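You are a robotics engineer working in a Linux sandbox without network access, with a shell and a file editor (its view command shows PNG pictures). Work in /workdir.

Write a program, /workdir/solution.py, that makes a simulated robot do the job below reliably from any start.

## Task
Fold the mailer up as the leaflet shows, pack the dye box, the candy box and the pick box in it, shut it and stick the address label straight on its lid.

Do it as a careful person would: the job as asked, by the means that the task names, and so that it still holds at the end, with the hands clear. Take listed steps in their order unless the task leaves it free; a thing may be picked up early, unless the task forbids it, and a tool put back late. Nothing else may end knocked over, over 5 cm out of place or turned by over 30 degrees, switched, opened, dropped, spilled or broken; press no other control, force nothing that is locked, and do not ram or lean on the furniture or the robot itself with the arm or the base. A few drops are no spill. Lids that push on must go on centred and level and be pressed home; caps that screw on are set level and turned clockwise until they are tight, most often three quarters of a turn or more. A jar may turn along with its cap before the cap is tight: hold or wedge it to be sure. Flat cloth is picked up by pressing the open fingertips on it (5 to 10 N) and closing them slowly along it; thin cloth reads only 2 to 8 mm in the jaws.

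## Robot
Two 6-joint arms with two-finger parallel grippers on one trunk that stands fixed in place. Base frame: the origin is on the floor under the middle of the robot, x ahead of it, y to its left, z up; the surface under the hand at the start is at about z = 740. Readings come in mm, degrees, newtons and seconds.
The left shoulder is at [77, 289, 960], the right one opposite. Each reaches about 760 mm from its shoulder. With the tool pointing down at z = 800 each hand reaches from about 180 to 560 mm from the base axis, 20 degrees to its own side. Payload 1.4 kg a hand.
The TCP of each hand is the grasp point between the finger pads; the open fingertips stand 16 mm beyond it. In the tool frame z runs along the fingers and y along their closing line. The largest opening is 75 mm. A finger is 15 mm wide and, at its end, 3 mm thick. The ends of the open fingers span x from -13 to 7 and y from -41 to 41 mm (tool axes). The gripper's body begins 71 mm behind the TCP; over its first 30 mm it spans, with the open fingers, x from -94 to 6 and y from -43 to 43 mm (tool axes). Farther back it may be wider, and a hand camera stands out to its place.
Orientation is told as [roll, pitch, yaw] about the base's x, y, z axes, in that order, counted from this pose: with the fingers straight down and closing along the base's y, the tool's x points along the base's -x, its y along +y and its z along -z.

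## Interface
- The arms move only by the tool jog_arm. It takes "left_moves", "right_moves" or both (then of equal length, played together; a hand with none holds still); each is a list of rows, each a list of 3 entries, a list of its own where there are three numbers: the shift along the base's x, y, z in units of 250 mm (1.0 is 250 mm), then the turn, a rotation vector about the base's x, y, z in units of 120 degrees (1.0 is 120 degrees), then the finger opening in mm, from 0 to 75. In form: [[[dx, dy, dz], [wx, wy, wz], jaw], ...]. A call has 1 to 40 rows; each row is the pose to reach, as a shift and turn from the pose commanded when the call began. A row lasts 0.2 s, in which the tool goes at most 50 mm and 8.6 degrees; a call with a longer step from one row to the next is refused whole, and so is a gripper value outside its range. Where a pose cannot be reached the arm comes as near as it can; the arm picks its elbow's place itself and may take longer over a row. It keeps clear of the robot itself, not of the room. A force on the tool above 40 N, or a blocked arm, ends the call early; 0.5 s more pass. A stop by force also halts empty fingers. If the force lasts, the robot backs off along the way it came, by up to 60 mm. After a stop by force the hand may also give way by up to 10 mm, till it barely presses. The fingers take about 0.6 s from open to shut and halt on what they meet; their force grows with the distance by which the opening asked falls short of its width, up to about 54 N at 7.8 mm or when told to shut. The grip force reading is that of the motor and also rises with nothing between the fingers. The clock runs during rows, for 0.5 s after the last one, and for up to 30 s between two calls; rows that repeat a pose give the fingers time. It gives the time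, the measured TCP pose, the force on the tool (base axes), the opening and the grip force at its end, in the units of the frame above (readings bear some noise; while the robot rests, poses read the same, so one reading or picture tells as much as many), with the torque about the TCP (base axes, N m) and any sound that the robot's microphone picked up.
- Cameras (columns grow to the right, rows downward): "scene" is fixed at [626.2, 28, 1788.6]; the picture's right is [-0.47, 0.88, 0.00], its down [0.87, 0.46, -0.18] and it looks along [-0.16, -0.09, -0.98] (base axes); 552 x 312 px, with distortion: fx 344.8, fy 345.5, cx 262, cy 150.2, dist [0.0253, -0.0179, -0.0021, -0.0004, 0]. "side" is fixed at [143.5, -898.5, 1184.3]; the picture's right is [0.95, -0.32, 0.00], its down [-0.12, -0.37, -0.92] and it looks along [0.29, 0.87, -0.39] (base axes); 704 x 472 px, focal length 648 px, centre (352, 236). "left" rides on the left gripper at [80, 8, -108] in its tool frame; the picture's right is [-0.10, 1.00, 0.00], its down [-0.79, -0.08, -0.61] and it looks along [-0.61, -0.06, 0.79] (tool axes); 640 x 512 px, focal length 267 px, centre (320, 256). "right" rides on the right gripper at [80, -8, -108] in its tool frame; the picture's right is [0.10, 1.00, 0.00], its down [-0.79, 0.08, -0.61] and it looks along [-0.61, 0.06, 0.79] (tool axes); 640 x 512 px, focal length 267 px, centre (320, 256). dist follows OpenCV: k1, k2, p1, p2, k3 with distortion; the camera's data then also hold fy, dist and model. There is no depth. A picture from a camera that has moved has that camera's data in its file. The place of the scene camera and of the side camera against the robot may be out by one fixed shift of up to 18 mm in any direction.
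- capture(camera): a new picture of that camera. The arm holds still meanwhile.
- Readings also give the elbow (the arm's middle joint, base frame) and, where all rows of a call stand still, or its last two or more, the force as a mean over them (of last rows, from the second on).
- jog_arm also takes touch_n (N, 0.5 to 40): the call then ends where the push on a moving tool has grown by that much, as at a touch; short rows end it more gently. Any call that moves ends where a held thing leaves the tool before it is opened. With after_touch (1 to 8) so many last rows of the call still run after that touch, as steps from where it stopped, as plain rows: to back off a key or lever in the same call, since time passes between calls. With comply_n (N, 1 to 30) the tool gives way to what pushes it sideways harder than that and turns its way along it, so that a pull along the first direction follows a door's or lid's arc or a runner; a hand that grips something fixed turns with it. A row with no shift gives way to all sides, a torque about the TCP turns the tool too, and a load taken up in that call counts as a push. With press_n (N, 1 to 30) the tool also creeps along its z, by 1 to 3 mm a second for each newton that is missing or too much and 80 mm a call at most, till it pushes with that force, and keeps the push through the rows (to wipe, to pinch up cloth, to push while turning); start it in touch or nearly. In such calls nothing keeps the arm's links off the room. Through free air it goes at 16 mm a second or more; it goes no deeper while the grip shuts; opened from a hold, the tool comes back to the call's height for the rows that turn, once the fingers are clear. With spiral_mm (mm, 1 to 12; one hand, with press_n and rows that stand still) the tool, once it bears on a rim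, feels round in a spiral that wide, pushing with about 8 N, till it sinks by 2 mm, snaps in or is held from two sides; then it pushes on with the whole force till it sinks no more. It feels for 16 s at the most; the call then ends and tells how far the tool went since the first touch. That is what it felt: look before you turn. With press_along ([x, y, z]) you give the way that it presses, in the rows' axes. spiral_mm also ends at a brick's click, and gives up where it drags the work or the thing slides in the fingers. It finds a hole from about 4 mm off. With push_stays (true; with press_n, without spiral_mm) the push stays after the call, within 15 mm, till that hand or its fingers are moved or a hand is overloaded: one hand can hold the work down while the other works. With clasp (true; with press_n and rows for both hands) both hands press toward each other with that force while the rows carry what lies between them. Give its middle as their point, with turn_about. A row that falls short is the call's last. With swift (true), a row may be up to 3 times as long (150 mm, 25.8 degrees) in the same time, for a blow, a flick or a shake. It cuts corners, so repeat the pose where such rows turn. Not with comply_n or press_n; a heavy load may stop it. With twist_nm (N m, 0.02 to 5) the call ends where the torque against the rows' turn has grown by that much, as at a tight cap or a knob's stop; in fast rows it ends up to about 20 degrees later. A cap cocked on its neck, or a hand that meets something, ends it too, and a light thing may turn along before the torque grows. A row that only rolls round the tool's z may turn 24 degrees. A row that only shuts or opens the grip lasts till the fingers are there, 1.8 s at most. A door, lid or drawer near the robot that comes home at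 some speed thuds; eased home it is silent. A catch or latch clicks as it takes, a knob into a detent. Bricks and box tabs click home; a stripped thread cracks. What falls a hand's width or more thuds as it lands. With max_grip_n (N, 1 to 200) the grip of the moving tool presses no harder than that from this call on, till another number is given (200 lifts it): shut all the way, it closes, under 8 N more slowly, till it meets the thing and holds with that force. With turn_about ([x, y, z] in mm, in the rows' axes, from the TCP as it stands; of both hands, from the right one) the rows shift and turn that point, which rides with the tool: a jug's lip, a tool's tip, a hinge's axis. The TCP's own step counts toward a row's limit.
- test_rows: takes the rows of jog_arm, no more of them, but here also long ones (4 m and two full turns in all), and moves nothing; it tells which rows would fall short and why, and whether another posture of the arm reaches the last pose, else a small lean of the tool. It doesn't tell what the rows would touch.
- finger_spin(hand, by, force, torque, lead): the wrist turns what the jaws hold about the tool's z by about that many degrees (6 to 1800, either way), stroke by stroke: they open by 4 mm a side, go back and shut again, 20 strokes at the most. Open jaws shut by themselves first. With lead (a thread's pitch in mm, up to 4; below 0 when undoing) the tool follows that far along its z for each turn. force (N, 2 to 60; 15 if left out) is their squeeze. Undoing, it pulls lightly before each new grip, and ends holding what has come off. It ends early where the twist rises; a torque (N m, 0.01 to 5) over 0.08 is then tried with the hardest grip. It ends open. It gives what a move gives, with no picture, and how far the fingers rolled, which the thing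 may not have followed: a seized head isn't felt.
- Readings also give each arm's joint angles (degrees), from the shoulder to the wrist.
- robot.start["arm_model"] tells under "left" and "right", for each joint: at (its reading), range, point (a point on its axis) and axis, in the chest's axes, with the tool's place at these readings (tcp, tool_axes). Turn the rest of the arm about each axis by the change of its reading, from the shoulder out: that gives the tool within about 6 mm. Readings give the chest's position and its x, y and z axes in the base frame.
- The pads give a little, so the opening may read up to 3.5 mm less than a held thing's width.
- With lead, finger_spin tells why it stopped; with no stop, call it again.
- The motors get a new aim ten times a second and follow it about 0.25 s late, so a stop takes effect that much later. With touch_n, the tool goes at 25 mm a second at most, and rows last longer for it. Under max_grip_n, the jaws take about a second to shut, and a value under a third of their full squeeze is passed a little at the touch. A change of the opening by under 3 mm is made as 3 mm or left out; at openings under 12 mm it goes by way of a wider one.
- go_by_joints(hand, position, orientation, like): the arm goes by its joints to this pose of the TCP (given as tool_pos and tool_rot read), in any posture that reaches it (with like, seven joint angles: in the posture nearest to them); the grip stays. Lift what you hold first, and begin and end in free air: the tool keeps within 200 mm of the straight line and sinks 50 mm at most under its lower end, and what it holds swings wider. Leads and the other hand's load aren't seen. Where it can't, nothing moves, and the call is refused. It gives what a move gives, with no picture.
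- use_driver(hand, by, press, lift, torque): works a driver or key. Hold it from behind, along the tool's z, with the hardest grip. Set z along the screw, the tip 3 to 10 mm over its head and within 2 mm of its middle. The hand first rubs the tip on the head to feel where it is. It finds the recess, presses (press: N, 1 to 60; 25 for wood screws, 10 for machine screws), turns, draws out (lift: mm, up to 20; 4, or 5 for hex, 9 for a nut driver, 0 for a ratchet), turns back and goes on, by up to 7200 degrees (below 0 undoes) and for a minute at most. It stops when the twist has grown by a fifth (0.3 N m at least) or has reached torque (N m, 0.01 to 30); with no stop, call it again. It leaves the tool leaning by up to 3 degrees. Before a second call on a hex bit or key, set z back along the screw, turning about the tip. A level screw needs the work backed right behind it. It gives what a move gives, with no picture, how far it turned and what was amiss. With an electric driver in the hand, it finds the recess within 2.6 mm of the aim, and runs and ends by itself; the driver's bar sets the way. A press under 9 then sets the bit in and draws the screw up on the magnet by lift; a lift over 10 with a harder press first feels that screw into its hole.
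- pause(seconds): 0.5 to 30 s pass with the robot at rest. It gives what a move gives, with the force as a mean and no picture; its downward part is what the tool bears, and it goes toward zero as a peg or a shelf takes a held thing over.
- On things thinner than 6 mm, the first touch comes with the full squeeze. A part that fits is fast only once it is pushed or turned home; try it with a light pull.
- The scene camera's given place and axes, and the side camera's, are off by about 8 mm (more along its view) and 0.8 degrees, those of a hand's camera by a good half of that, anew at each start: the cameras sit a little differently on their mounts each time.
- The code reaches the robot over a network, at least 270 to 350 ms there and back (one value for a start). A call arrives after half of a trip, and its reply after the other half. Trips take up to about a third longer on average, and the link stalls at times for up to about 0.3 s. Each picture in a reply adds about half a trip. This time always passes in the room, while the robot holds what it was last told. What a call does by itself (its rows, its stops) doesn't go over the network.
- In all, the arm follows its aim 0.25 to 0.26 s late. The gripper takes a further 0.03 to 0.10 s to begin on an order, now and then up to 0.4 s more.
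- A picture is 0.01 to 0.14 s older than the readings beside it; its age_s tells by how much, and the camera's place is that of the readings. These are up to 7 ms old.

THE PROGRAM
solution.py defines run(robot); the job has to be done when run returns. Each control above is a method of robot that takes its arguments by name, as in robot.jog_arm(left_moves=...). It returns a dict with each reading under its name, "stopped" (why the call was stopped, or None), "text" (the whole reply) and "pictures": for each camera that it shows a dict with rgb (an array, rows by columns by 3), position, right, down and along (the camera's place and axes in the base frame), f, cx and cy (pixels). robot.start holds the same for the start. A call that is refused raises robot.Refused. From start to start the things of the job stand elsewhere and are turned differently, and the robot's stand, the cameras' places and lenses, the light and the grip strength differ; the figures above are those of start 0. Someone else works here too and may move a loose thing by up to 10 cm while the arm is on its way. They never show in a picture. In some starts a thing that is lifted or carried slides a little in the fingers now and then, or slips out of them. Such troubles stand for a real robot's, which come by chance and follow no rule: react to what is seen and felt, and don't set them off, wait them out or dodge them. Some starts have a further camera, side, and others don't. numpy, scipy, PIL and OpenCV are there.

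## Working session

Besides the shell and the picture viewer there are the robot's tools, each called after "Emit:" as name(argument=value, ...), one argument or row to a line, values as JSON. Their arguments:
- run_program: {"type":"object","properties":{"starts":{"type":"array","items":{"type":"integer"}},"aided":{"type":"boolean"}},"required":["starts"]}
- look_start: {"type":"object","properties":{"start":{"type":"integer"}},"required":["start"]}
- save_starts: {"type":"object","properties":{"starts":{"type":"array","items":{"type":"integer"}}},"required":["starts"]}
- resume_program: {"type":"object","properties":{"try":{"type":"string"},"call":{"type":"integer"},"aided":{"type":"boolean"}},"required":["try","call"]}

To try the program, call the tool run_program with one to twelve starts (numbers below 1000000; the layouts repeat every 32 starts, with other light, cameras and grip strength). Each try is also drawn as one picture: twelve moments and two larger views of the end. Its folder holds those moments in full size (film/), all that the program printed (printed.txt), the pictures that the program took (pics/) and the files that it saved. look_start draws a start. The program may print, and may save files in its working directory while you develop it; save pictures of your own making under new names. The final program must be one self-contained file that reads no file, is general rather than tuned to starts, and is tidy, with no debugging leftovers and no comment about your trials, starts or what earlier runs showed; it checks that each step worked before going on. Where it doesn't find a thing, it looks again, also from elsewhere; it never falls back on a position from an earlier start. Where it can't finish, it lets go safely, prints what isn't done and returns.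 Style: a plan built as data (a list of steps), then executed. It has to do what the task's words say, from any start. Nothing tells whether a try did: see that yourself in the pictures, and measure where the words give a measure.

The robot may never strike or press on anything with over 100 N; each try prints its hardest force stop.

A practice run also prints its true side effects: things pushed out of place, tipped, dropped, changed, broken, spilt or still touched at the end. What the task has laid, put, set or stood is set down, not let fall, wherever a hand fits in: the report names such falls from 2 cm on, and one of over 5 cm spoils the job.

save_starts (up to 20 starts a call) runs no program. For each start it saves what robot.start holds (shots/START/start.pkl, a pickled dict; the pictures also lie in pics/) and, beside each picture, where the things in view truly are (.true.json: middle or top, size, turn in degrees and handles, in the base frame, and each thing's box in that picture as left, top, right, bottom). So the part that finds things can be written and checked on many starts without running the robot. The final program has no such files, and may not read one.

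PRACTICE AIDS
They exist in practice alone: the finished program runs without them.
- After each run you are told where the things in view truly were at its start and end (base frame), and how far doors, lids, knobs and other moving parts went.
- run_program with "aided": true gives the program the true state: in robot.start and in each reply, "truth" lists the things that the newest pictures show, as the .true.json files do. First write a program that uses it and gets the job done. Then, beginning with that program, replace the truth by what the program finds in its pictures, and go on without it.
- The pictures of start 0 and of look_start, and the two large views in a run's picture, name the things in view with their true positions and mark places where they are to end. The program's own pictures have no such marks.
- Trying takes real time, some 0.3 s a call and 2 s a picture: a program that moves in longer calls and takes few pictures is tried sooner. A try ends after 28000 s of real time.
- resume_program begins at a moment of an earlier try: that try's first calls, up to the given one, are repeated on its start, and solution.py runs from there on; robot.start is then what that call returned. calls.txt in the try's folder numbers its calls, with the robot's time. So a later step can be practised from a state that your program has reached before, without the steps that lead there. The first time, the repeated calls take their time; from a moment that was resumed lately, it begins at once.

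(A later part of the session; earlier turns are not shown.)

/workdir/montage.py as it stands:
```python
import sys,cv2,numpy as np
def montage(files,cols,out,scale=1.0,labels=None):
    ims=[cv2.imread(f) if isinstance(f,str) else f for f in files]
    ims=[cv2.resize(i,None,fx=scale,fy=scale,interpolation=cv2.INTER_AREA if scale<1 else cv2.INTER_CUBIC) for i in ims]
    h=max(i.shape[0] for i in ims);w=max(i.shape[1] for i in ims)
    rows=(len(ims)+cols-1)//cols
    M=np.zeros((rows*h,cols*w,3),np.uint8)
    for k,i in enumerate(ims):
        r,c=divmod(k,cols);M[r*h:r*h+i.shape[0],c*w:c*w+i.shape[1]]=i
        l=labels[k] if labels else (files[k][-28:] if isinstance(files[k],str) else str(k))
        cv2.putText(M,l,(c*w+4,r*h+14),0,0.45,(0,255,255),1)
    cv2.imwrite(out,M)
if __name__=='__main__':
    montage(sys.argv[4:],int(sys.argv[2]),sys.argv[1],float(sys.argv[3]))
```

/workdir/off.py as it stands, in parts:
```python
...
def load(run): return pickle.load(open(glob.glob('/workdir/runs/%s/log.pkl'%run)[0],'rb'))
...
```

```bash
cd /workdir; cat src/j_pack.py src/k_shut.py
```

```text
# ---------------------------------------------------------------- the boxes

PACKING_LEAN = 27      # this keeps the hand clear of the front wall and the wrist clear of the lid


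def box_grip(name, lean, flip=0, offset=0):
    """The open fingers round a box, in the box's frame."""
    return Spot(rz(flip) @ (offset, 0, 3.5), rz(flip) @ ry(lean) @ rz(90), BOXES[name][1] + 20).raised()


def packing_grip(name, flip=0):
    return box_grip(name, PACKING_LEAN, flip, 4)


def box_demand(job, hand, name, grip, avoid):
    outline, card = dense([rectangle(*BOXES[name])], 30), job.mailer.surface()
    standing = card[card[:, 2] > TABLE + 30]
    return Demand(job, done_by(hand, [grip, grip.shifted(z=70)]), outline, outline * 1.3, avoid, standing if len(standing) else None)


def others(job, name):
    return [box_outline(other, place) for other, place in job.boxes.items() if other != name]


def nearest_hand(job, place):
    return job.rig.left if place.y > 0 else job.rig.right


def look_for_box(job, hand, name):
    """Finds a box anew from close by, or else from farther up."""
    last = job.boxes[name]
    for distance, radius in ((230, 130), (340, 260)):
        view = job.picture_of(hand, last, 0, distance)
        view.hide(job.mailer.polygons() if job.angle("back wall") > 45 else [], 2)
        place = find_box([view], name, Chart.around(last, radius, 2.5))
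        if place:
            job.boxes[name] = place
            if place.distance(last) < 60:
                return
            return look_for_box(job, hand, name)
    raise Trouble(f"the {name} is not to be found")


def box_way(hand, grip, here, goal):
    """Places from here to a goal, turning the way round that the wrist allows, and the joints' least leeway on it."""
    short = wrap(goal.yaw - here.yaw)
    ways = [[Frame(*values) for values in np.linspace((here.x, here.y, here.yaw), (goal.x, goal.y, here.yaw + turn), 10)]
            for turn in (short, short - math.copysign(360, short))]
    return max(((way, min(2, *(hand.leeway([grip], place) for place in way))) for way in ways), key=lambda choice: choice[1])


def holds_box(hand, name):
    return abs(hand.opening - BOXES[name][1] + 1) < 5


def take_box(job, hand, name, grip):
    """Grips a box, unless it has gone from its place meanwhile. Returns the hold, in the box's frame, or None."""
    place = job.boxes[name]
    with hand.working_in(place):
        hand.travel(grip.shifted(z=80), rest=1)
        view = job.rig.shoot(hand)
        if view.cover([box_outline(name, place) + (0, 0, BOX_HEIGHT)], (0.3 - bare(view)) * view.open) < 0:
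            return None
        miss = hand.miss(grip.shifted(z=22), 120)
        hand.go(grip.shifted(*miss), speed=40, rest=1)
        hand.go(replace(grip, grip=0).shifted(*miss), rest=6, max_grip_n=24)
        if holds_box(hand, name):
            return replace(grip, tip=hand.spot().tip, grip=0)
        hand.grip(grip.jaw, max_grip_n=200)
        hand.go(grip.shifted(z=80), speed=100)


def set_box_down(job, hand, name, hold, floor=0):
    """Lowers a box to its place in the hand's frame and lets go. Tells whether the fingers still had it there."""
    if holds_box(hand, name):
        miss = hand.miss(hold.shifted(z=floor + 10))
        hand.go(hold.shifted(*miss).shifted(z=floor).pressing(2), speed=20, rest=1)
    came = holds_box(hand, name)
    job.boxes[name] = Frame(*hand.true_pose()[0][:2], hand.frame.yaw)
    hand.grip(BOXES[name][1] + 12, max_grip_n=200)
    hand.go(hold.opened(hand.jaw).shifted(z=floor / 2 + 40).backed(65), speed=100)
    return came


def slip(job, hand, name, hold):
    """How far a box has slid along the fingers' pads, and by how much it has swung between them."""
    view, spot = job.rig.shoot(hand), hand.spot()
    worth = np.where(box_colour(view, name), view.open, -view.open * bare(view))
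    length, width = BOXES[name]
    block = corners((-length / 2, length / 2), (-width / 2, width / 2), (0, BOX_HEIGHT)) - hold.tip - (0, 0, 5)

    def score(values):
        points = (block + (values[0], 0, 0)) @ ry(values[1]).T + (0, 0, 5)
        points = hand.frame.to_base((points @ hold.turn @ spot.turn.T + spot.tip) @ hand.mirror)
        return view.cover([points[cv2.convexHull(view.project(points).astype(np.float32), returnPoints=False).ravel()]], worth)

    return climb(score, max(corners(range(-32, 33, 8), range(-75, 76, 15)), key=score), (4, 8))[0]


def move_box(job, hand, name, grip, goal):
    """Picks a box up and sets it down elsewhere on the table. Tells whether it came along."""
    way, hold = box_way(hand, grip, job.boxes[name], goal)[0], take_box(job, hand, name, grip)
    if not hold:
        return False
    hand.follow([hand.command(hold.shifted(z=28), place) for place in way], speed=120)
    with hand.working_in(goal):
        return set_box_down(job, hand, name, hold)


def rake(job, hand, name):
    """Draws a far box toward the shoulder with the fingertips."""
    frame = facing(hand, job.boxes[name])
    behind = frame.to_local(box_outline(name, job.boxes[name]))[:, 1].max() + 16
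    pull = np.clip(math.hypot(frame.x - 60, frame.y - 300 * hand.side) - 450, 50, 130) + 16
    spots = [Spot((0, behind, 4), rx(lean), 36).raised() for lean in range(10, 46, 3)]
    spot = next((spot for spot in spots if hand.leeway([spot, spot.shifted(z=40)], frame) > 2), spots[-1])
    with hand.working_in(frame):
        hand.travel(spot.shifted(v=-60, z=100))
        hand.go(spot.shifted(z=40), rest=1)
        hand.go(spot, speed=40, rest=1)
        hand.go(spot.shifted(v=-pull), speed=40, rest=1)
        hand.go(spot.shifted(v=14 - pull), spot.shifted(v=14 - pull, z=80), speed=80)
    job.boxes[name] = Frame(*frame.to_base((0, 16 - pull, 0))[:2], job.boxes[name].yaw)


def packing_demands(job, hand, name):
    """What each of the two grips asks by which a box can go straight into the mailer."""
    near = job.table.clear_of(others(job, name))
    return {flip: box_demand(job, hand, name, packing_grip(name, flip), near) for flip in (0, 180)}


def best_parking(job, hand, name, area):
    """A grip on a box and a place for it outside an area, from where it can be packed; None if it is too far to take."""
    here, near, outside = job.boxes[name], job.table.clear_of(others(job, name)), job.table.clear_of(area)
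    grips = [box_grip(name, lean, flip) for lean in range(-40, 41, 10) for flip in (0, 180)]
    takes = sorted(((demand.cost(here) + 20 * (1 - grip.turn[2, 2]), grip, demand) for grip in grips
                    for demand in [box_demand(job, hand, name, grip, near)] if demand.margins(here)[0] > 2), key=lambda take: take[0])
    if not takes:
        return None
    packing, outline, options = packing_demands(job, hand, name), dense([rectangle(*BOXES[name])], 30), []
    for x, y in corners(np.arange(job.table.front + 35, 700, 15), hand.side * np.arange(60, 520, 15)):
        rooms = job.table.room(np.linspace((here.x, here.y), (x, y), 12))
        crossing = rooms.min()
        for place in [Frame(x, y, yaw) for yaw in range(0, 180, 30) if crossing > min(25, rooms[0] - 3) and outside(vec((x, y))) > 15]:
            points = place.to_base(outline)
            spare = min(outside(points).min() + 10, near(points).min() - 8, job.table.room(points).min(), job.table.inset(points).min())
            if spare > 5:
                cost = min(demand.cost(place) for demand in packing.values())
                options.append((cost + max(0, 30 - spare) ** 2 / 8 + max(0, 60 - crossing) ** 2 / 20 + place.distance(here) / 40, place))
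    if not options:
        raise Trouble(f"there is no room for the {name}")
    choices = [(cost + taking + demand.cost(turned), grip, turned) for cost, place in sorted(options, key=lambda option: option[0])[:80]
               for taking, grip, demand in takes[:8] for turned in (place, Frame(place.x, place.y, place.yaw + 180))]
    return min(sorted(choices, key=lambda choice: choice[0])[:100],
               key=lambda choice: choice[0] - 10 * box_way(hand, choice[1], here, choice[2])[1])[1:]


def park_box(job, name, area):
    """Sees to it that a box lies outside an area and ready to be packed. Returns the hand that reaches it."""
    hand, outside, parked = nearest_hand(job, job.boxes[name]), job.table.clear_of(area), False
    rest(hand.other)
    for _ in range(8):
        look_for_box(job, hand, name)
        place = job.boxes[name]
        ready = max(demand.margins(place).min() for demand in packing_demands(job, hand, name).values()) > 1.5
        if parked or ready and outside(dense([box_outline(name, place)])).min() > 0:
            return hand
        choice = best_parking(job, hand, name, area)
        if choice:
            parked = move_box(job, hand, name, *choice)
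        else:
            rake(job, hand, name)
    raise Trouble(f"the {name} cannot be set aside")


def work_area(job, spots):
    """Polygons that cover the blank's way to its place for the work at these spots, and the low hands in all the later work."""
    free, rig = job.table.clear_of([]), job.rig
    standing = job.mailer.changed(**{"front wall": 90, "back wall": 90})
    stages = [(spots, None), (front_wall_work(rig.right), None), (ear_work(job), None), (roll_work(rig.right), standing),
              (roll_work(rig.left), standing.changed(**{"right outer wall": 90}))]
    area, place = [], job.mailer
    for work, mailer in stages:
        demand = mailer_demand(job, work, mailer, free)
        place = best_station(job, demand, place)
        way = [job.mailer] + route(job, place) if work is spots else [place]
        area += [polygon for each in way for polygon in (mailer or job.mailer).changed((each.x, each.y, each.yaw)).polygons()]
        area += [place.to_base(rectangle(24, 24) + point) for point in demand.low]
    return area


def park_boxes(job, area):
    def distance(name):
        place = job.boxes[name]
        return math.hypot(place.x - 60, abs(place.y) - 300)

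    for name in sorted(job.boxes, key=distance):
        park_box(job, name, area)
    for hand in job.rig.hands:
        rest(hand)


def put_in_mailer(job, hand, name):
    """Sets a box down in the middle of the mailer, on those already there. If it slips in the fingers, it goes back."""
    demands, here = packing_demands(job, hand, name), job.boxes[name]
    flip = min(demands, key=lambda each: demands[each].cost(here))
    hold = take_box(job, hand, name, packing_grip(name, flip))
    if not hold:
        return
    with hand.working_in(here):
        hand.go(hold.shifted(z=100), speed=80)
    with hand.working_in(Frame(*job.mailer.to_base((0, -2, 0))[:2], job.mailer.yaw + 90 * hand.side - flip)):
        hand.travel(hold.shifted(z=55).backed(65), 150, rest=1)
        slid, swung = slip(job, hand, name, hold) if holds_box(hand, name) else (0, 0)
        if abs(slid) < 9 and abs(swung) < 16:
            hand.go(hold.shifted(z=85), speed=80)
            set_box_down(job, hand, name, hold, 2 * HALF + BOX_HEIGHT * len(job.packed))
            return
    with hand.working_in(here):
        hand.travel(hold.shifted(z=100), 150)
        hand.go(hold.shifted(u=np.clip(swung, -30, 30), z=50), speed=80)
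        set_box_down(job, hand, name, hold)


def look_into_mailer(job, hand, name):
    """How many square mm of a box's colour show within the mailer, and how many stick out over its front wall."""
    view, chart = job.picture(hand, INTO), Chart.around(job.mailer, 180, 2.0)
    colour = ndimage.binary_opening(chart.lay(view, box_colour(view, name) * view.open, LID_HINGE[2]) > 0.5, np.ones((2, 2)))
    return [4 * int((colour & (chart.draw([job.mailer.to_base(area)]) > 0)).sum())
            for area in (rectangle(190, 116), rectangle(150, 36, shift=-81))]


def push_box_in(hand):
    """Pushes a box that has come to lie on the front wall back, so that it slides into the mailer."""
    spots = [Spot((0, v, z), rx(PACKING_LEAN), 16) for v, z in ((-120, 120), (-120, 77), (-46, 77), (-38, 62), (-46, 120))]
    hand.travel(spots[0])
    hand.go(*spots[1:], speed=40)


def pack_box(job, name):
    hand, near = nearest_hand(job, job.boxes[name]), job.mailer.distance(job.boxes[name]) < 200
    for _ in range(6):
        rest(hand.other)
        job.look(hand, BEFORE)
        inside, over = look_into_mailer(job, hand, name) if near else (0, 0)
        if over > 150:
            push_box_in(hand)
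        elif inside > 400:
            job.packed.append(name)
            del job.boxes[name]
            return
        else:
            rest(hand)
            hand, near = park_box(job, name, [job.mailer.to_base(rectangle(300, 170))]), True
            put_in_mailer(job, hand, name)
    raise Trouble(f"the {name} does not get into the mailer")


def packing_work(job):
    return [(hand, Spot((0, -8, height), rx(PACKING_LEAN), 60)) for hand in job.rig.hands for height in (20, 100)]


# ---------------------------------------------------------------- shutting the lid

LID_HINGE = vec(0, 59, 71.6)
LID_LENGTH = 114.4


def wing_push(angle, lid=59.0, radius=40):
    """One finger behind the standing lid, the other against the back of a wing."""
    across = np.interp(angle, (0, 90, 150), (3.4, 2, HALF))
    u, v = vec(92.5, lid) + radius * polar(-angle) + across * polar(90 - angle)
    jaw = max(0, lid + HALF + np.interp(angle, (100, 135), (12, 0)) - v)
    return Spot((u, v, 138), ry(68) @ rz(90), jaw, (-np.interp(angle, (0, 90, 160), (0, 5, 3)), 0, 0), -1)


def flap_hold(flap, lid, jaw=0):
    """The fingers on both faces of the tuck flap. Both angles count from upright, toward the robot."""
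    return Spot(LID_HINGE + (45, 0, 0) + rx(lid) @ (0, 0, LID_LENGTH) + rx(flap) @ (0, 0, 36), rx(flap) @ ry(45) @ rz(90), jaw)


def flap_push(angle, lid, above=0):
    """One finger behind the lid, the other on top of the folded flap."""
    point = rx(angle) @ (0, HALF, 44)
    jaw = HALF + np.interp(angle, (60, 110), (8, 0)) - point[1]
    tip = LID_HINGE + (25, 0, 0) + rx(lid) @ (point + (0, 0, LID_LENGTH + above + 2.5))
    return Spot(tip, rx(lid) @ ry(25) @ rz(90), jaw, (0, 0, -np.interp(angle, (50, 100, 150), (0, 9, 7))), -1)


def tucking(lid, flap, back, radius, force=0, spare=0, above=0):
    """One finger on the lid so far from the flap's crease, the other on the flap, which they keep folded."""
    along = polar(lid + 90)
    crease = LID_HINGE[1:] + LID_LENGTH * along
    on_flap = crease + radius * polar(lid + flap + 90) + HALF * polar(lid + flap)
    span = crease - back * along + (HALF + spare) * polar(lid) - on_flap
    turn = rx(math.degrees(math.atan2(span[1], span[0]))) @ ry(12 + 13 * max(0, 1 - lid / 40)) @ rz(90)
    return Spot((10, on_flap[0], on_flap[1] + above), turn, np.hypot(*span), (0, 0, -force), -1)


def on_lid(lid, v, force, back):
    return Spot((10, v, 74 + (59 - v) * math.tan(math.radians(90 - lid))), rx(back) @ ry(12) @ rz(90), 72, (0, 0, -force), 1)


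def closing_work(job):
    left, right = job.rig.hands
    each = [ON_FRONT, wing_push(-12, radius=80), wing_push(-22), wing_push(158)]
    shutting = [flap_hold(0, 0).backed(60), flap_hold(78, -20), flap_push(60, 0, 25), tucking(0, 90, 0, 44, above=20),
                tucking(67, 112, 43, 36)]
    return packing_work(job) + done_by(left, each) + done_by(right, each + shutting) + labelling_work(job)


def lid_lean(job):
    return job.angle("lid") + job.angle("back wall") - 90


@contextmanager
def held_by_front(hand):
    """The hand holds the mailer by its front wall meanwhile."""
    take_wall(hand, ON_FRONT, 85)
    yield
    release_wall(hand)


def look_from_front(job, hand, spans=None):
    rest(hand.other)
    job.look(hand, BEFORE, {"lid": (-15, 25), **(spans or {})})


def fold_wing(job, hand):
    """Bends a wing of the lid well beyond upright, so that it stays standing."""
    crease = f"{hand.name} lid wing"
    for _ in range(5):
        look_from_front(job, hand.other, {crease: (-15, 110)})
        angle = job.angle(crease)
        if angle > 76:
            return
        with held_by_front(hand.other):
            job.look(hand, BESIDE, {"lid": (-15, 25)})
            lid = 59 - 66.4 * math.tan(math.radians(lid_lean(job)))
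            hand.travel(wing_push(angle - 12, lid, 85))
            hand.go(wing_push(angle - 22, lid), speed=80, rest=1)
            hand.go(*[wing_push(turned, lid) for turned in np.linspace(angle - 10, 90, 8)], speed=40, rest=1)
            hand.go(*[wing_push(turned, lid) for turned in np.linspace(100, 160, 7)], speed=30, rest=8)
            hand.go(*[wing_push(turned, lid) for turned in np.linspace(160, 70, 7)], wing_push(60, lid, 70), speed=50, rest=1)
            hand.nudge((0, 0, 60), speed=120)
            job.mailer.angles[crease] = 88
            rest(hand)
    raise Trouble(f"the {crease} does not stay folded")


def fold_flap(job):
    hand = job.rig.right
    look_from_front(job, hand.other)
    with held_by_front(hand.other):
        for _ in range(5):
            job.look(hand, BESIDE, {"lid": (-15, 25), "tuck flap": (-15, 110)})
            lid, flap = lid_lean(job), job.angle("tuck flap")
            if flap > 78:
                rest(hand)
                return
            if flap < 45:
                around = flap_hold(lid + flap, lid, 44)
                hand.travel(around.backed(70))
                hand.go(around, speed=80, rest=1)
                hand.pinch(flap_hold(lid + flap, lid))
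                hand.go(*[flap_hold(*angles) for angles in np.linspace((lid + flap, lid), (78, lid - 20), 8)], rest=8)
                hand.go(*[flap_hold(*angles) for angles in np.linspace((78, lid - 20), (52, 0), 4)])
                hand.grip(30)
                hand.go(flap_hold(52, 0, 30).backed(70))
                job.mailer.angles["tuck flap"] = 58
            else:
                hand.travel(flap_push(flap, lid, 50))
                hand.go(flap_push(flap, lid, 25))
                hand.go(*[flap_push(turned, lid) for turned in np.linspace(flap, 150, 10)], speed=30, rest=6)
                hand.go(*[flap_push(turned, lid) for turned in np.linspace(150, 70, 7)], flap_push(70, lid, 40), speed=60)
                job.mailer.angles["tuck flap"] = 84
        raise Trouble("the tuck flap does not stay folded")


def shut_lid(job):
    """Brings the lid down with its flap held folded, so that the flap goes in behind the front wall."""
    hand = job.rig.right
    rest(hand.other)
    job.look(hand, BESIDE, {"lid": (-15, 60), "tuck flap": (60, 110)})
    first = lid_lean(job)
    hand.travel(tucking(first, 90, 0, 44, spare=10, above=50))
    hand.go(tucking(first, 90, 0, 44, spare=10, above=15))
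    hand.go(tucking(first, 100, 10, 44, 3, 8), tucking(first, 108, 17, 44, 5, 4), tucking(first, 113, 20, 44, 5), speed=30, rest=2)
    hand.go(*[tucking(lid, 113, 20 + 0.35 * lid, 44 - 0.1 * lid, 5) for lid in np.linspace(first, 55, 7)], speed=40, rest=1)
    hand.go(*[tucking(lid, 112, 20 + 0.35 * lid, 44 - 0.12 * lid, 5) for lid in (61, 67)], speed=30, rest=1)
    hand.go(on_lid(68, -5, 5, 15), speed=30, rest=1)
    hand.go(on_lid(80, -10, 5, 5), on_lid(90, -12, 14, 0), speed=30, rest=3)
    hand.nudge((0, 0, 60), speed=120)
    job.mailer.angles.update({"lid": 90, "tuck flap": 90})
    job.look(hand, BESIDE, {"lid": (20, 95)})
    if job.angle("lid") < 85:
        raise Trouble("the lid does not stay shut")
```

```bash
cd /workdir; cat src/l_label.py src/z_plan.py dev.py off.py dry.py build.py ed.py
```

```text
# ---------------------------------------------------------------- the label

LID_TOP = 72
ON_LABEL = Spot((34, 18, LID_TOP), ry(25))
HANGING = (0, -6, 6)        # u, v and yaw at which the drooping label shows when it is held right


def label_hold(lean, jaw=0, peeled=0):
    """The fingers on both faces of the label's free corner, in the label's frame."""
    tip = vec(16, 0, LABEL_HEIGHT) + ry(-peeled) @ (vec(18, -16, 0) + rx(lean) @ (0, 0, 15))
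    return Spot(tip, ry(-peeled) @ rx(lean) @ rz(90), jaw)


def label_on_lid(above, jaw=0, back=0):
    """The same hold, with the label over the middle of the lid."""
    return Spot(vec(34, -12 - back, LID_TOP + above) + rx(68) @ (0, 0, 15), rx(68) @ rz(90), jaw)


def labelling_work(job):
    return done_by(job.rig.right, [label_on_lid(1), label_on_lid(60, back=40)], ON_LABEL)


def look_for_label(job, hand):
    """Finds the label on its feeder anew from close by, or else from farther up."""
    last = job.label
    for distance, radius in ((200, 130), (300, 260)):
        view = job.picture_of(hand, last, LABEL_HEIGHT, distance)
        place = find_label([view], Chart.around(last, radius, 2.0))
        if place:
            job.label = place
            return look_for_label(job, hand) if place.distance(last) > 50 else None
    raise Trouble("the label is not to be found")


def take_label(job):
    """Pinches the label's free corner and peels it off the feeder."""
    hand = job.rig.right
    rest(hand.other)
    look_for_label(job, hand)

    def spots(lean):
        around = label_hold(lean, 44)
        return [around.shifted(v=-40, z=70), around.shifted(v=-35), around, label_hold(lean, peeled=20)]

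    lean = max(range(40, 76, 5), key=lambda lean: min(hand.leeway(spots(lean), job.label), 8) - abs(lean - 55) / 10)
    with hand.working_in(job.label):
        hand.travel(spots(lean)[0])
        hand.go(spots(lean)[1], rest=1)
        hand.go(label_hold(lean, 44), speed=50, rest=2)
        hand.go(label_hold(lean), rest=6, max_grip_n=200)
        hand.go(label_hold(lean, peeled=10), label_hold(lean, peeled=20).shifted(z=4), speed=10, spin=10, rest=2)
        hand.go(label_hold(lean, peeled=20).shifted(z=25), label_hold(lean).shifted(v=-20, z=90), speed=30, rest=1)
    view = job.rig.shoot(hand)
    if view.cover([job.label.to_base(rectangle(LABEL, LABEL, LABEL_HEIGHT))], (white(view) - 0.5) * view.open) > 0:
        raise Trouble("the label has stayed on the feeder")


def aim_label(job):
    """The frame in which the right hand lays the label down so that it comes to lie straight, however it is held."""
    mailer = job.mailer
    seen = find_label_over(job.picture(job.rig.left, ON_LABEL.backed(150)), mailer, LID_TOP + 40)
    wanted = Frame(*mailer.to_base((*HANGING[:2], 0))[:2], mailer.yaw + HANGING[2])
    if not seen or seen.distance(wanted) < 8 and abs(seen.yaw - wanted.yaw) < 7:
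        return mailer
    return Frame(*wanted.to_base(seen.to_local(mailer.origin))[:2], mailer.yaw + wanted.yaw - seen.yaw)


def stick_label(job):
    """Lays the label on the lid. The left hand holds it down while the right one draws out from under it."""
    left, right = job.rig.hands
    job.look(left, BEFORE.shifted(z=60))
    rest(left)
    right.travel(label_on_lid(100), 120)
    right.go(label_on_lid(55), speed=60, rest=3)
    with right.working_in(aim_label(job)):
        right.go(label_on_lid(55), speed=40, rest=2)
        right.go(label_on_lid(8), speed=20, rest=2)
        right.go(label_on_lid(1).pressing(2), speed=20, rest=4)
        with held_down(left, ON_LABEL.pressing(10)):
            right.go(label_on_lid(3, 10), rest=4)
            right.go(label_on_lid(13, 10, 25), speed=20, rest=2)
            right.go(label_on_lid(60, 10, 40))
    rest(right)


def press_label(job):
    """Sees that the label lies straight on the lid, and presses it down all over."""
    hand = job.rig.right
    job.look(hand, BEFORE.shifted(z=60))
    label = find_label_over(job.picture(hand, ON_LABEL.backed(110)), job.mailer, LID_TOP)
    if not label or abs(label.yaw - job.mailer.yaw) > 10 or label.distance(job.mailer) > 40:
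        raise Trouble("the label does not lie straight on the lid")
    spots = [Spot((u, v, LID_TOP + 1), rx(10)) for v in (0, 32, -32) for u in (0, 32, -32)]
    with hand.working_in(label):
        hand.travel(spots[0].shifted(z=50))
        for spot in spots:
            hand.go(spot.shifted(z=14), speed=80)
            hand.go(spot.shifted(z=4), spot.pressing(9), speed=40, rest=3)
            hand.go(spot.shifted(z=14), speed=80)
    rest(hand)


# ---------------------------------------------------------------- the plan

PLAN = [
    ("look round", survey, ()),
    ("lay the blank out", lay_out, ()),
    ("fold the right back ear", fold_back_ear, ("right",)),
    ("crease the right inner wall", crease_inner_wall, ("right",)),
    ("fold the left back ear", fold_back_ear, ("left",)),
    ("crease the left inner wall", crease_inner_wall, ("left",)),
    ("crease the front wall", crease_front_wall, ()),
    ("fold the front wall", fold_front_wall, ()),
    ("fold the right front ear", fold_front_ear, ("right",)),
    ("fold the left front ear", fold_front_ear, ("left",)),
    ("raise the back wall", raise_back_wall, ()),
    ("roll the right wall", fold_right_wall, ()),
    ("roll the left wall", fold_left_wall, ()),
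    ("pack the pick box", pack_box, ("pick box",)),
    ("pack the candy box", pack_box, ("candy box",)),
    ("pack the dye box", pack_box, ("dye box",)),
    ("fold the right wing", fold_wing, ("right",)),
    ("fold the left wing", fold_wing, ("left",)),
    ("fold the tuck flap", fold_flap, ()),
    ("shut the lid", shut_lid, ()),
    ("take the label", take_label, ()),
    ("stick the label on", stick_label, ()),
    ("press the label down", press_label, ()),
]


def let_go(job):
    """Opens the fingers a little and takes both hands up, clear of the work."""
    for hand in job.rig.hands:
        for _ in range(3):
            try:
                hand.aim = hand.reading()
                hand.nudge((0, 0, 4), speed=20, max_grip_n=200)
                hand.leave(min(75, hand.opening + 28), np.clip(180 - hand.spot().tip[2], 1, 70))
                rest(hand)
                break
            except Trouble as trouble:
                print(f"While letting go: {trouble}")


def perform(job, title, action, arguments, attempts=3):
    """Does one step of the plan, and begins it anew if it goes wrong. Tells whether it is done."""
    for _ in range(attempts):
        try:
            action(job, *[getattr(job.rig, argument, argument) for argument in arguments])
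            return True
        except Trouble as trouble:
            print(f"Could not {title}: {trouble}")
            let_go(job)
    return False


def run(robot):
    job = Job(robot)
    for index, step in enumerate(PLAN):
        if not perform(job, *step):
            print("Not done:", ", ".join(title for title, _, _ in PLAN[index:]))
            return
"""development wrapper: logging and truth (not part of the final program)"""
import sys,pickle,time,traceback,os,glob,re
sys.path.insert(0,'/workdir')
import numpy as np
import job
from job import *
np.set_printoptions(precision=1,suppress=True,linewidth=200)
T={};NOW={};PICS=[];MOVES=[];LOOKS=[];N=[0];J=[None];CFG=dict(override=False,last=99,verbose=False,attempts=2)
RUN=os.path.basename(os.getcwd());START=int(RUN.split('start')[-1].split('_')[0]) if 'start' in RUN else -1
def short(n): return ''.join(w[0] for w in n.split()).upper()
_call=Rig.call
def call(self,control,**a):
    N[0]+=1
    r=_call(self,control,**a)
    read={k:v for k,v in self.last.items() if k not in('pictures','truth','text')}
    if control=='capture':
        NOW.clear()
        for t in r.get('truth') or []: T[t['name']]=NOW[t['name']]=t
        PICS.append(dict(cam=a['camera'],pic={k:v for k,v in r['pictures'][a['camera']].items() if k!='rgb'},read=read,n=N[0],truth=r.get('truth'),
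                         png=cv2.imencode('.png',r['pictures'][a['camera']]['rgb'])[1],mailer=copy.deepcopy(J[0].mailer) if J[0] else None))
    else: MOVES.append(dict(n=N[0],control=control,kw={k:v for k,v in a.items() if not k.endswith('moves')},read=read,aim={h.name:h.aim for h in self.hands},
                            where=[f.name+':%d'%f.lineno for f in traceback.extract_stack()[-8:-1] if f.filename.endswith('job.py')]))
    if r.get('heard') and 'click' not in r['heard']: print('   heard',N[0],r['heard'][:60])
    return r
Rig.call=call
def true_angles(src=None): return {k[7:]:t['now'] for k,t in (src or NOW).items() if k.startswith('mailer ') and 'now' in t}
_locate=job.locate
def locate(views,mailer,spans,*a,**k):
    t0=time.process_time();seen,share=_locate(views,mailer,spans,*a,**k);tr=true_angles()
    LOOKS.append(dict(pic=len(PICS)-1,prior=copy.deepcopy(mailer),spans=spans,args=(a,k),seen=copy.deepcopy(seen),share=share,cpu=time.process_time()-t0))
    bad=[n for n in spans if n in tr and abs(tr[n]-seen.angles[n])>5]
    if bad or share<.55 or CFG['verbose']: print('   look',len(PICS)-1,'n',N[0],'share %.2f'%share,' '.join('%s %.0f/%.0f'%(short(n),seen.angles[n],tr.get(n,np.nan)) for n in spans))
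    if CFG['override']:
        for n in bad: seen.angles[n]=tr[n]
    return seen,share
job.locate=locate
def traced(name,show):
    f=getattr(job,name)
    def g(*a,**k):
        r=f(*a,**k);print('  ',name,'p%d'%(len(PICS)-1),show(r,*a));return r
    setattr(job,name,g)
def rel(p,m): return p and (m.to_local(p.origin)[:2].round(1).tolist(),round(float(p.yaw-m.yaw),1))
def true_label():
    l,m=T.get('address label'),T.get('mailer');return l and m and (rel(Frame(*l['centre'][:2],l['yaw']),Frame(*m['centre'][:2],m['yaw'])),l['centre'][2])
traced('slip',lambda r,*a:(a[2],r))
traced('find_label_over',lambda r,v,m,h:(rel(r,m),'true',true_label()))
_let_go=job.let_go
def let_go(j):
    print('   n',N[0],[f.name+':%d'%f.lineno for f in traceback.extract_tb(sys.exc_info()[2])][1:4])
    try: j.rig.call('capture',camera='scene')
    except Trouble: pass
    _let_go(j)
job.let_go=let_go
def save(**k):
    j=J[0];pickle.dump(dict(pics=PICS,moves=MOVES,looks=LOOKS,cal={h.name:h.calibration.values for h in j.rig.hands},wood={h.name:h.wood for h in j.rig.hands},**k),open('log.pkl','wb'))
def keep(j,i):
    robot,last=j.rig.robot,j.rig.last;j.rig.robot=None;j.rig.last={k:v for k,v in last.items() if k not in('pictures','truth')}
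    os.makedirs('/workdir/states',exist_ok=True)
    pickle.dump((j,i,N[0],T),open('/workdir/states/%s_%02d_%d_%.1f.pkl'%(RUN,i,N[0],last['time']),'wb'));j.rig.robot,j.rig.last=robot,last
def restore(robot):
    t=robot.start['time'];c=[]
    for f in glob.glob('/workdir/states/*_start%d_*.pkl'%START):
        c.append((abs(float(f[:-4].split('_')[-1])-t),f))
    f=min(c)[1];j,i,N[0],tt=pickle.load(open(f,'rb'));T.update(tt);j.rig.robot,j.rig.last=robot,robot.start
    print('resumed',os.path.basename(f),'dt %.1f'%min(c)[0]);return j,i
def state(j):
    m=j.mailer;t=T.get('mailer');s='M %.0f,%.0f,%.0f'%(m.x,m.y,m.yaw)
    if t: s+=' d%.0f,%.0f,%.0f'%(m.x-t['centre'][0],m.y-t['centre'][1],wrap(m.yaw-t['yaw']))
    return s
def main(robot,**cfg):
    CFG.update(cfg);first=0
    if robot.start['time']>1: j,first=restore(robot)
    else: j=Job(robot)
    J[0]=j;old=true_angles(T) if T else {};t0=time.time()
    try:
        for i,step in list(enumerate(PLAN))[first:CFG['last']+1]:
            if i>first: keep(j,i)
            if not perform(j,*step,attempts=CFG['attempts']): raise RuntimeError('step')
            new=true_angles(T) if T else {}
            print(i,step[1].__name__,'n%d t%.0f'%(N[0],j.rig.last['time']),state(j),' '.join('%s=%.0f'%(short(k),v) for k,v in new.items() if abs(v-old.get(k,0))>3));old=new
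        keep(j,i+1)
    except Exception as e:
        print('FAILED',i,'n',N[0],repr(e)[:250],[f.name+':%d'%f.lineno for f in traceback.extract_tb(e.__traceback__)][2:])
    for c in ('scene','side'):
        try: j.rig.call('capture',camera=c)
        except Trouble: pass
    print('end',state(j),' '.join('%s=%.0f'%(short(k),v) for k,v in true_angles(T).items() if abs(v)>3),'real %.0f'%(time.time()-t0));save()
def tell(j,tag,hand=None,cams=('side','scene'),only=None):
    a={}
    for c in cams:
        try: j.rig.call('capture',camera=c);a.update(true_angles())
        except Trouble: pass
    s=''
    if hand:
        sp=hand.spot();s='tip %s jaw %.1f g%.0f F %s'%(sp.tip.round(1),hand.opening,j.rig.last[hand.name+'_gripper_force'],vec(*j.rig.last[hand.name+'_contact_force']).round())
    t=T['mailer'];print(tag,'p%d'%(len(PICS)-1),s,'M',t['centre'],t['yaw'],' '.join('%s=%.0f'%(short(k),v) for k,v in sorted(a.items()) if abs(v)>3 and (only is None or any(o in k for o in only))))
"""offline helpers (development only)"""
import sys,pickle,glob,time
sys.path.insert(0,'/workdir')
import numpy as np,cv2,job,truths
from job import *
from montage import montage
np.set_printoptions(precision=1,suppress=True,linewidth=200)
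class Fake:
    class Refused(Exception): pass
    def __init__(s,read): s.start=read
    def capture(s,camera): return {**s.p['read'],'pictures':{camera:{'rgb':rgb(s.p),**s.p['pic']}}}
def rgb(p): return cv2.imdecode(p['png'],1) if 'png' in p else p['pic']['rgb']
def load(run): return pickle.load(open(glob.glob('/workdir/runs/%s/log.pkl'%run)[0],'rb'))
def rig_of(L=None,m=None,cal=True):
    read=L['pics'][0]['read'] if L else pickle.load(open('/workdir/shots/28/start.pkl','rb'))
    rig=Rig(Fake(read),m or Mailer())
    if L and 'cal' in L and cal:
        for h in rig.hands: h.calibration=Calibration(h.side,L['cal'][h.name]);h.wood=L.get('wood',{}).get(h.name)
    return rig
def view_of(rig,p):
    rig.robot.p=p;return rig.shoot(getattr(rig,p['cam'],None))
def true_blank(s):
    t=truths.truth(s%32)['mailer'];return Mailer(*t['centre'][:2],t['yaw'])
def drawn(view,polys,col=(0,255,255),im=None,s=1):
    if im is None:
        im=view.rgb[...,::-1].copy();im[view.open==0]//=2;im=cv2.resize(im,None,fx=s,fy=s,interpolation=cv2.INTER_CUBIC)
    for p in polys:
        o=view.outline(p)
        if len(o): cv2.polylines(im,[(((o+.5)*s-.5)*8).astype(np.int32)],True,col,1,cv2.LINE_AA,3)
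    return im
def survey108(s):
    L=load('108_start%d'%s);L['cal'],b=pickle.load(open('/workdir/v/cal108.pkl','rb'))[s];b=Mailer(*b);rig=rig_of(L,b)
    return rig,b,[view_of(rig,p) for p in L['pics'] if p['cam']!='scene']
def state(run,i):
    j,i,n,T=pickle.load(open(glob.glob('/workdir/states/%s_%02d_*.pkl'%(run,i))[0],'rb'));j.rig.robot=Fake(j.rig.last);return j
def angles(p): return {t['name'][7:]:t['now'] for t in p['truth'] or [] if t['name'].startswith('mailer ') and 'now' in t}
def moves(run,a,b,hand=None):
    """print the calls a..b: fingertip in the mailer's frame, push, opening"""
    L=load(run);rig=rig_of(L);ms=L['moves']
    for k,m in enumerate(ms):
        if a<=m['n']<=b:
            looks=[l for l in L['looks'] if L['pics'][l['pic']]['n']<m['n']]
            fr=looks[-1]['seen'] if looks else HOME;rig.last=m['read'];nxt=ms[min(k+1,len(ms)-1)];s=''
            for h in rig.hands:
                moved=k==0 or np.abs(vec(*m['read'][h.name+'_tool_pos'])-ms[k-1]['read'][h.name+'_tool_pos']).max()>.5 or abs(m['read'][h.name+'_opening']-ms[k-1]['read'][h.name+'_opening'])>.5
                if (hand is None and moved) or h.name==hand:
                    h.frame=fr;h.aim=nxt['aim'][h.name];sp=h.spot()
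                    s+=' %s tip %s jaw %.1f push %s F %s'%(h.name[0],sp.tip.round(1),h.opening,h.push().round(),vec(*m['read'][h.name+'_contact_force']).round())
            print(m['n'],'%.0f'%m['read']['time'],[w for w in m['where'] if w.split(':')[0] not in('go','follow','send','call')][-1],s,m['read'].get('heard') or '',str(m['read']['stopped'] or '')[:40])
def show_looks(run,pics,out='v/a.png',cols=2,scale=.8):
    L=load(run);rig=rig_of(L);ims=[]
    for i in pics:
        p=L['pics'][i];v=view_of(rig,p);ls=[l for l in L['looks'] if l['pic']==i]
        ims.append(drawn(v,(ls[0]['seen'] if ls else p['mailer']).polygons()) if p['cam'] in('left','right') else v.rgb[...,::-1].copy())
    montage(ims,cols,out,scale,['%d n%d %s'%(i,L['pics'][i]['n'],L['pics'][i]['cam']) for i in pics])
def looks(run):
    L=load(run)
    print(' | '.join('%d n%d %.2f '%(l['pic'],L['pics'][l['pic']]['n'],l['share'])+' '.join('%s %.0f/%.0f'%(''.join(w[0] for w in n.split()),l['seen'].angles[n],angles(L['pics'][l['pic']]).get(n,np.nan)) for n in l['spans']) for l in L['looks']))
"""dry run with an ideal robot: reach, clearances, call counts (development only)"""
from off import *
import io,contextlib
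class Ideal:
    class Refused(Exception): pass
    def __init__(s,read): s.start=s.r={k:v for k,v in read.items() if k not in('pictures','truth')};s.r['time']=0;s.n=0;s.job=None;s.log=[];s.width=2.2;s.quiet=False
    def put(s,h,p,R,jaw):
        s.r=dict(s.r);s.r[h+'_tool_pos']=list(p);s.r[h+'_tool_rot']=list(Rotation.from_matrix(R@LEVEL).as_euler('xyz',degrees=True));s.r[h+'_opening']=jaw;s.r['stopped']=None;s.r['text']='';s.r['heard']='' if s.quiet else 'click, click'
    def jog_arm(s,**k):
        s.n+=1
        for hand in s.job.rig.hands:
            rows=k.get(hand.name+'_moves')
            if not rows: continue
            p0,R0=hand.aim;where=[f.name for f in __import__('traceback').extract_stack() if f.filename.endswith('job.py') and f.name not in('send','call','follow','go','perform')]
            s.quiet=False
            g,l=arm_solids(hand.other);other=np.vstack([*g,dense(g[-3:],30)]);card=s.job.mailer.surface();prev=(vec(0,0,0),UPRIGHT)
            for d,w,jaw in rows:
                d,W=vec(*d)*250,rotation(vec(*w)*120);p,R=p0+d,W@R0
                if np.linalg.norm(d-prev[0])>50.01 or np.linalg.norm(rotation_vector(W@prev[1].T))>8.6: s.log.append(('STEP',where[-2:],-99))
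                prev=d,W;s.r['time']+=.2
                q=inverse(hand.side,p,R);pt,Rt,_=hand.calibration.true_pose(q)
                if leeway(hand.side,p,R)<1.01: s.log.append(('reach '+hand.name[0],where[-2:],leeway(hand.side,p,R)))
                for tag,pts,lim in (('other',other,25),('clutter',s.job.rig.clutter,8),('card',card,10 if where[-1]=='travel' else -99),('slab',SLABP,8)):
                    x=gap(pts,hand.side,pt,Rt,jaw) if len(pts) else 99
                    if x<lim: s.log.append((tag+' '+hand.name[0],where[-2:],x))
                x=wgap(dense(s.job.mailer.polygons(),10),hand.side,pt,Rt)
                if x<15: s.log.append(('WRIST '+hand.name[0],where[-2:],x))
            if set(where)&{'move_box','put_in_mailer'}: width=s.box
            else: width=9 if 'press_home' in where else 2.2
            s.put(hand.name,p,R,max(jaw,width) if jaw==0 else jaw);s.r[hand.name+'_contact_force']=[0,0,0]
        s.r['time']+=.9;return s.r
    def go_by_joints(s,**k): s.n+=1;return s.r
    def pause(s,seconds): s.r['time']+=seconds;return s.r
def wgap(points,side,position,axes):
    wrist=position-axes@WRIST;out=np.cross(axes[:,2],(300*side-wrist[1],wrist[0]-60,0));out/=np.linalg.norm(out)
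    l=(points-wrist)@out;r=np.linalg.norm(points-wrist-l[:,None]*out,axis=1)
    return clearance(np.abs(l-52)-52,r-34)
SLABP=corners((166,140,110),range(-450,451,25),(855,))
job.Rig.shoot=lambda s,h=None:(setattr(s.robot,'n',s.robot.n+1),V())[1]
class V:
    open=1
    def hide(s,*a): pass
    def cover(s,*a): return -1 if 'take_label' in [f.name for f in __import__('traceback').extract_stack()] else 1
job.locate=lambda views,m,spans,far=False:(m.changed(),1)
_st=job.stroke
def stroke(hand,leaf,angle,top,tilt):
    _st(hand,leaf,angle,top,tilt);hand.rig.mailer.angles[leaf.crease]=18 if angle<6 else 31 if angle<22 else 60
job.stroke=stroke
_tu=job.crease_front_wall
def crease_front_wall(j):
    j.mailer.angles['front wall']=30;_tu(j)
PLAN[6]=(PLAN[6][0],crease_front_wall,())
job.Hand.push=lambda s:vec(0,0,-20)
_ep=job.ear_push
_mb=job.move_box
def move_box(j,hand,name,*a,**k):
    j.rig.robot.box=BOXES[name][1]-1;return _mb(j,hand,name,*a,**k)
job.move_box=move_box
_pm=job.put_in_mailer
def put_in_mailer(j,hand,name):
    j.rig.robot.box=BOXES[name][1]-1;return _pm(j,hand,name)
job.put_in_mailer=put_in_mailer
job.slip=lambda *a:(0,0)
job.bare=lambda v:0
job.white=lambda v,l=0:0
job.find_label_over=lambda v,m,h:Frame(m.x+(12 if h>100 else 3),m.y,m.yaw+3)
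job.print=lambda *a:None
def lim(j,hand,name):
    j.picture(hand,INTO);return 1000*(j.mailer.distance(j.boxes[name])<60),0
job.look_into_mailer=lim
def dry(s,scenes=pickle.load(open('v/scenes.pkl','rb')),last=99):
    r=Ideal(pickle.load(open('/workdir/shots/28/start.pkl','rb')));j=Job(r);r.job=j
    b,j.boxes,j.label,j.table=copy.deepcopy(scenes[s]);j.mailer.put(b);j.rig.clutter=j.table.clutter()
    job.find_box=lambda v,name,c:j.boxes[name];job.find_label=lambda v,c:j.label
    look=job.look_at_leaf
    def look_at_leaf(j,hand,leaf):
        if 'ear' in leaf.crease and hand.other.spot().tip[2]<20 and getattr(j,'seen',None)==leaf.crease: j.mailer.angles[leaf.crease]=87
        j.seen=leaf.crease if hand.other.spot().tip[2]<20 else None
        return look(j,hand,leaf)
    job.look_at_leaf=look_at_leaf;out=[];t0=time.process_time()
    for h in j.rig.hands: rest(h)
    r.log=[]
    try:
        for i,(title,action,args) in list(enumerate(PLAN))[1:last+1]:
            action(j,*[getattr(j.rig,a,a) for a in args]);worst={}
            for tag,where,x in r.log: k=tag+' '+'/'.join(where);worst[k]=min(worst.get(k,99),x)
            r.log=[]
            if worst: out.append('  %d M%.0f,%.0f,%.0f '%(i,j.mailer.x,j.mailer.y,j.mailer.yaw)+'; '.join('%s %.0f'%kv for kv in worst.items()))
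    except Exception as e:
        import traceback;out.append('  FAILED %d %r %s'%(i,e,[f.name+':%d'%f.lineno for f in traceback.extract_tb(e.__traceback__)][1:]))
    job.look_at_leaf=look
    print('==',s,'calls',r.n,'time %.0f cpu %.0f'%(r.r['time'],time.process_time()-t0));print('\n'.join(out),flush=True);return j
if __name__=='__main__':
    for s in sys.argv[1:]: dry(int(s))
import glob
open('/workdir/job.py','w').write(''.join(open(f).read() for f in sorted(glob.glob('/workdir/src/*.py'))))
def sub(f,a,b):
    f='/workdir/src/'+f;s=open(f).read();assert s.count(a)==1,(f,s.count(a),a);open(f,'w').write(s.replace(a,b,1))
def between(f,a,b,new):
    f='/workdir/src/'+f;s=open(f).read();i=s.index(a);k=s.index(b,i+1) if b else len(s);open(f,'w').write(s[:i]+new+s[k:])
```

```bash
cd /workdir; ls states | grep -E '^13[234].*_01_' | tr '\n' ' '; cat runs/134_start53/printed.txt | head -20; cat runs/133_start38/printed.txt | head; cat truths.py | head -30; python3 - <<'E'
import sys; sys.path.insert(0,'.')
from off import *
L=load('134_start53')
print(len(L['pics']))
for t in L['pics'][4]['truth']: print({k:v for k,v in t.items() if k not in ('box',)})
E
```

```text
132_start0_01_47_77.4.pkl 132_start15_01_43_71.6.pkl 132_start19_01_51_83.8.pkl 132_start27_01_45_75.6.pkl 132_start28_01_47_76.7.pkl 132_start2_01_49_77.5.pkl 132_start3_01_45_78.7.pkl 132_start9_01_45_71.3.pkl 133_start33_01_45_74.7.pkl 133_start36_01_51_81.6.pkl 133_start37_01_45_74.5.pkl 133_start38_01_101_165.1.pkl 133_start39_01_49_81.5.pkl 133_start40_01_51_82.6.pkl 133_start42_01_47_77.2.pkl 133_start43_01_45_73.6.pkl 133_start44_01_51_80.1.pkl 133_start45_01_51_82.2.pkl 133_start46_01_45_75.6.pkl 133_start48_01_43_72.5.pkl 134_start49_01_45_74.2.pkl 134_start50_01_51_82.1.pkl 134_start52_01_47_80.7.pkl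 134_start54_01_45_71.8.pkl 134_start55_01_45_71.7.pkl 134_start56_01_47_74.4.pkl 134_start57_01_49_81.9.pkl 134_start58_01_47_78.9.pkl 134_start61_01_51_81.8.pkl 134_start62_01_45_75.0.pkl 134_start63_01_51_84.3.pkl Could not look round: the boxes and the label are not all to be found
   n 47 ['survey:1206']
Could not look round: the boxes and the label are not all to be found
   n 101 ['survey:1206']
FAILED 0 n 110 RuntimeError('step') []
end M 450,-48,-105 d-1,2,0  real 211
Could not look round: the boxes and the label are not all to be found
   n 47 ['survey:1206']
0 survey n101 t165 M 309,-88,-102 d-11,-0,-0 
end M 309,-88,-102 d-11,-0,-0  real 203
import json,glob
def truth(s):
    T={}
    for f in sorted(glob.glob('/workdir/shots/%d/pics/*.true.json'%s)):
        j=json.load(open(f))
        for t in (j if isinstance(j,list) else j['things']): T[t['name']]=t
    return T
46
{'name': 'mailer', 'centre': [451.0, -50.0, 741.0], 'size': [206.0, 118.0, 3.0], 'yaw': -105.0, 'tilt': 0, 'foot_top_z': [740.0, 743.0]}
{'name': 'dye box', 'centre': [407.0, 215.0, 748.0], 'size': [85.0, 52.0, 16.0], 'yaw': -179.0, 'tilt': 0, 'foot_top_z': [740.0, 756.0]}
{'name': 'mailer inside', 'top': [455.0, -51.0, 743.0], 'size': [162.0, 91.0], 'yaw': -105.0}
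{'name': 'candy box', 'centre': [524.0, 254.0, 748.0], 'size': [80.0, 50.0, 16.0], 'yaw': -17.0, 'tilt': 0, 'foot_top_z': [740.0, 756.0]}
{'name': 'pick box', 'centre': [507.0, -326.0, 748.0], 'size': [90.0, 45.0, 16.0], 'yaw': 22.0, 'tilt': 0, 'foot_top_z': [740.0, 756.0]}
{'name': 'address label', 'centre': [652.0, -317.0, 815.0], 'size': [95.0, 95.0, 0.0], 'yaw': -74.0, 'tilt': 0, 'foot_top_z': [814.0, 816.0]}
{'name': 'fresh egg', 'centre': [418.0, 406.0, 772.0], 'size': [43.0, 43.0, 56.0], 'yaw': -90.0, 'tilt': 0, 'foot_top_z': [744.0, 800.0]}
{'name': 'mailer right inner wall', 'centre': [396.0, -258.0, 741.0], 'handles': [[389.0, -284.0, 741.0]], 'moves': 'turns', 'axis': [-0.97, 0.25, 0.0], 'pivot': [405.0, -224.0, 741.0], 'now': 0.0, 'shut_open': [90.0, 0.0]}
{'name': 'fresh egg', 'centre': [418.0, 468.0, 772.0], 'size': [43.0, 43.0, 56.0], 'yaw': -90.0, 'tilt': 0, 'foot_top_z': [744.0, 800.0]}
{'name': 'fresh egg', 'centre': [490.0, 406.0, 772.0], 'size': [43.0, 43.0, 56.0], 'yaw': -90.0, 'tilt': 0, 'foot_top_z': [744.0, 800.0]}
{'name': 'mailer right wall top', 'centre': [406.0, -221.0, 741.0], 'moves': 'turns', 'axis': [-0.97, 0.25, 0.0], 'pivot': [406.0, -218.0, 741.0], 'now': 0.0, 'shut_open': [90.0, 0.0]}
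{'name': 'pulp tray', 'centre': [454.0, 468.0, 749.0], 'size': [184.0, 132.0, 18.0], 'yaw': -90.0, 'tilt': 0, 'foot_top_z': [740.0, 758.0]}
{'name': 'mailer right outer wall', 'centre': [415.0, -184.0, 741.0], 'moves': 'turns', 'axis': [-0.97, 0.25, 0.0], 'pivot': [424.0, -150.0, 741.0], 'now': -0.0, 'shut_open': [90.0, 0.0]}
{'name': 'fresh egg', 'centre': [490.0, 468.0, 772.0], 'size': [43.0, 43.0, 56.0], 'yaw': -90.0, 'tilt': 0, 'foot_top_z': [744.0, 800.0]}
{'name': 'fresh egg', 'centre': [418.0, 530.0, 772.0], 'size': [43.0, 43.0, 56.0], 'yaw': -90.0, 'tilt': 0, 'foot_top_z': [744.0, 800.0]}
{'name': 'mailer right front ear', 'centre': [329.0, -149.0, 741.0], 'handles': [[327.0, -170.0, 741.0]], 'moves': 'turns', 'axis': [-0.97, 0.25, 0.0], 'pivot': [334.0, -123.0, 741.0], 'now': -0.0, 'shut_open': [90.0, 0.0]}
```

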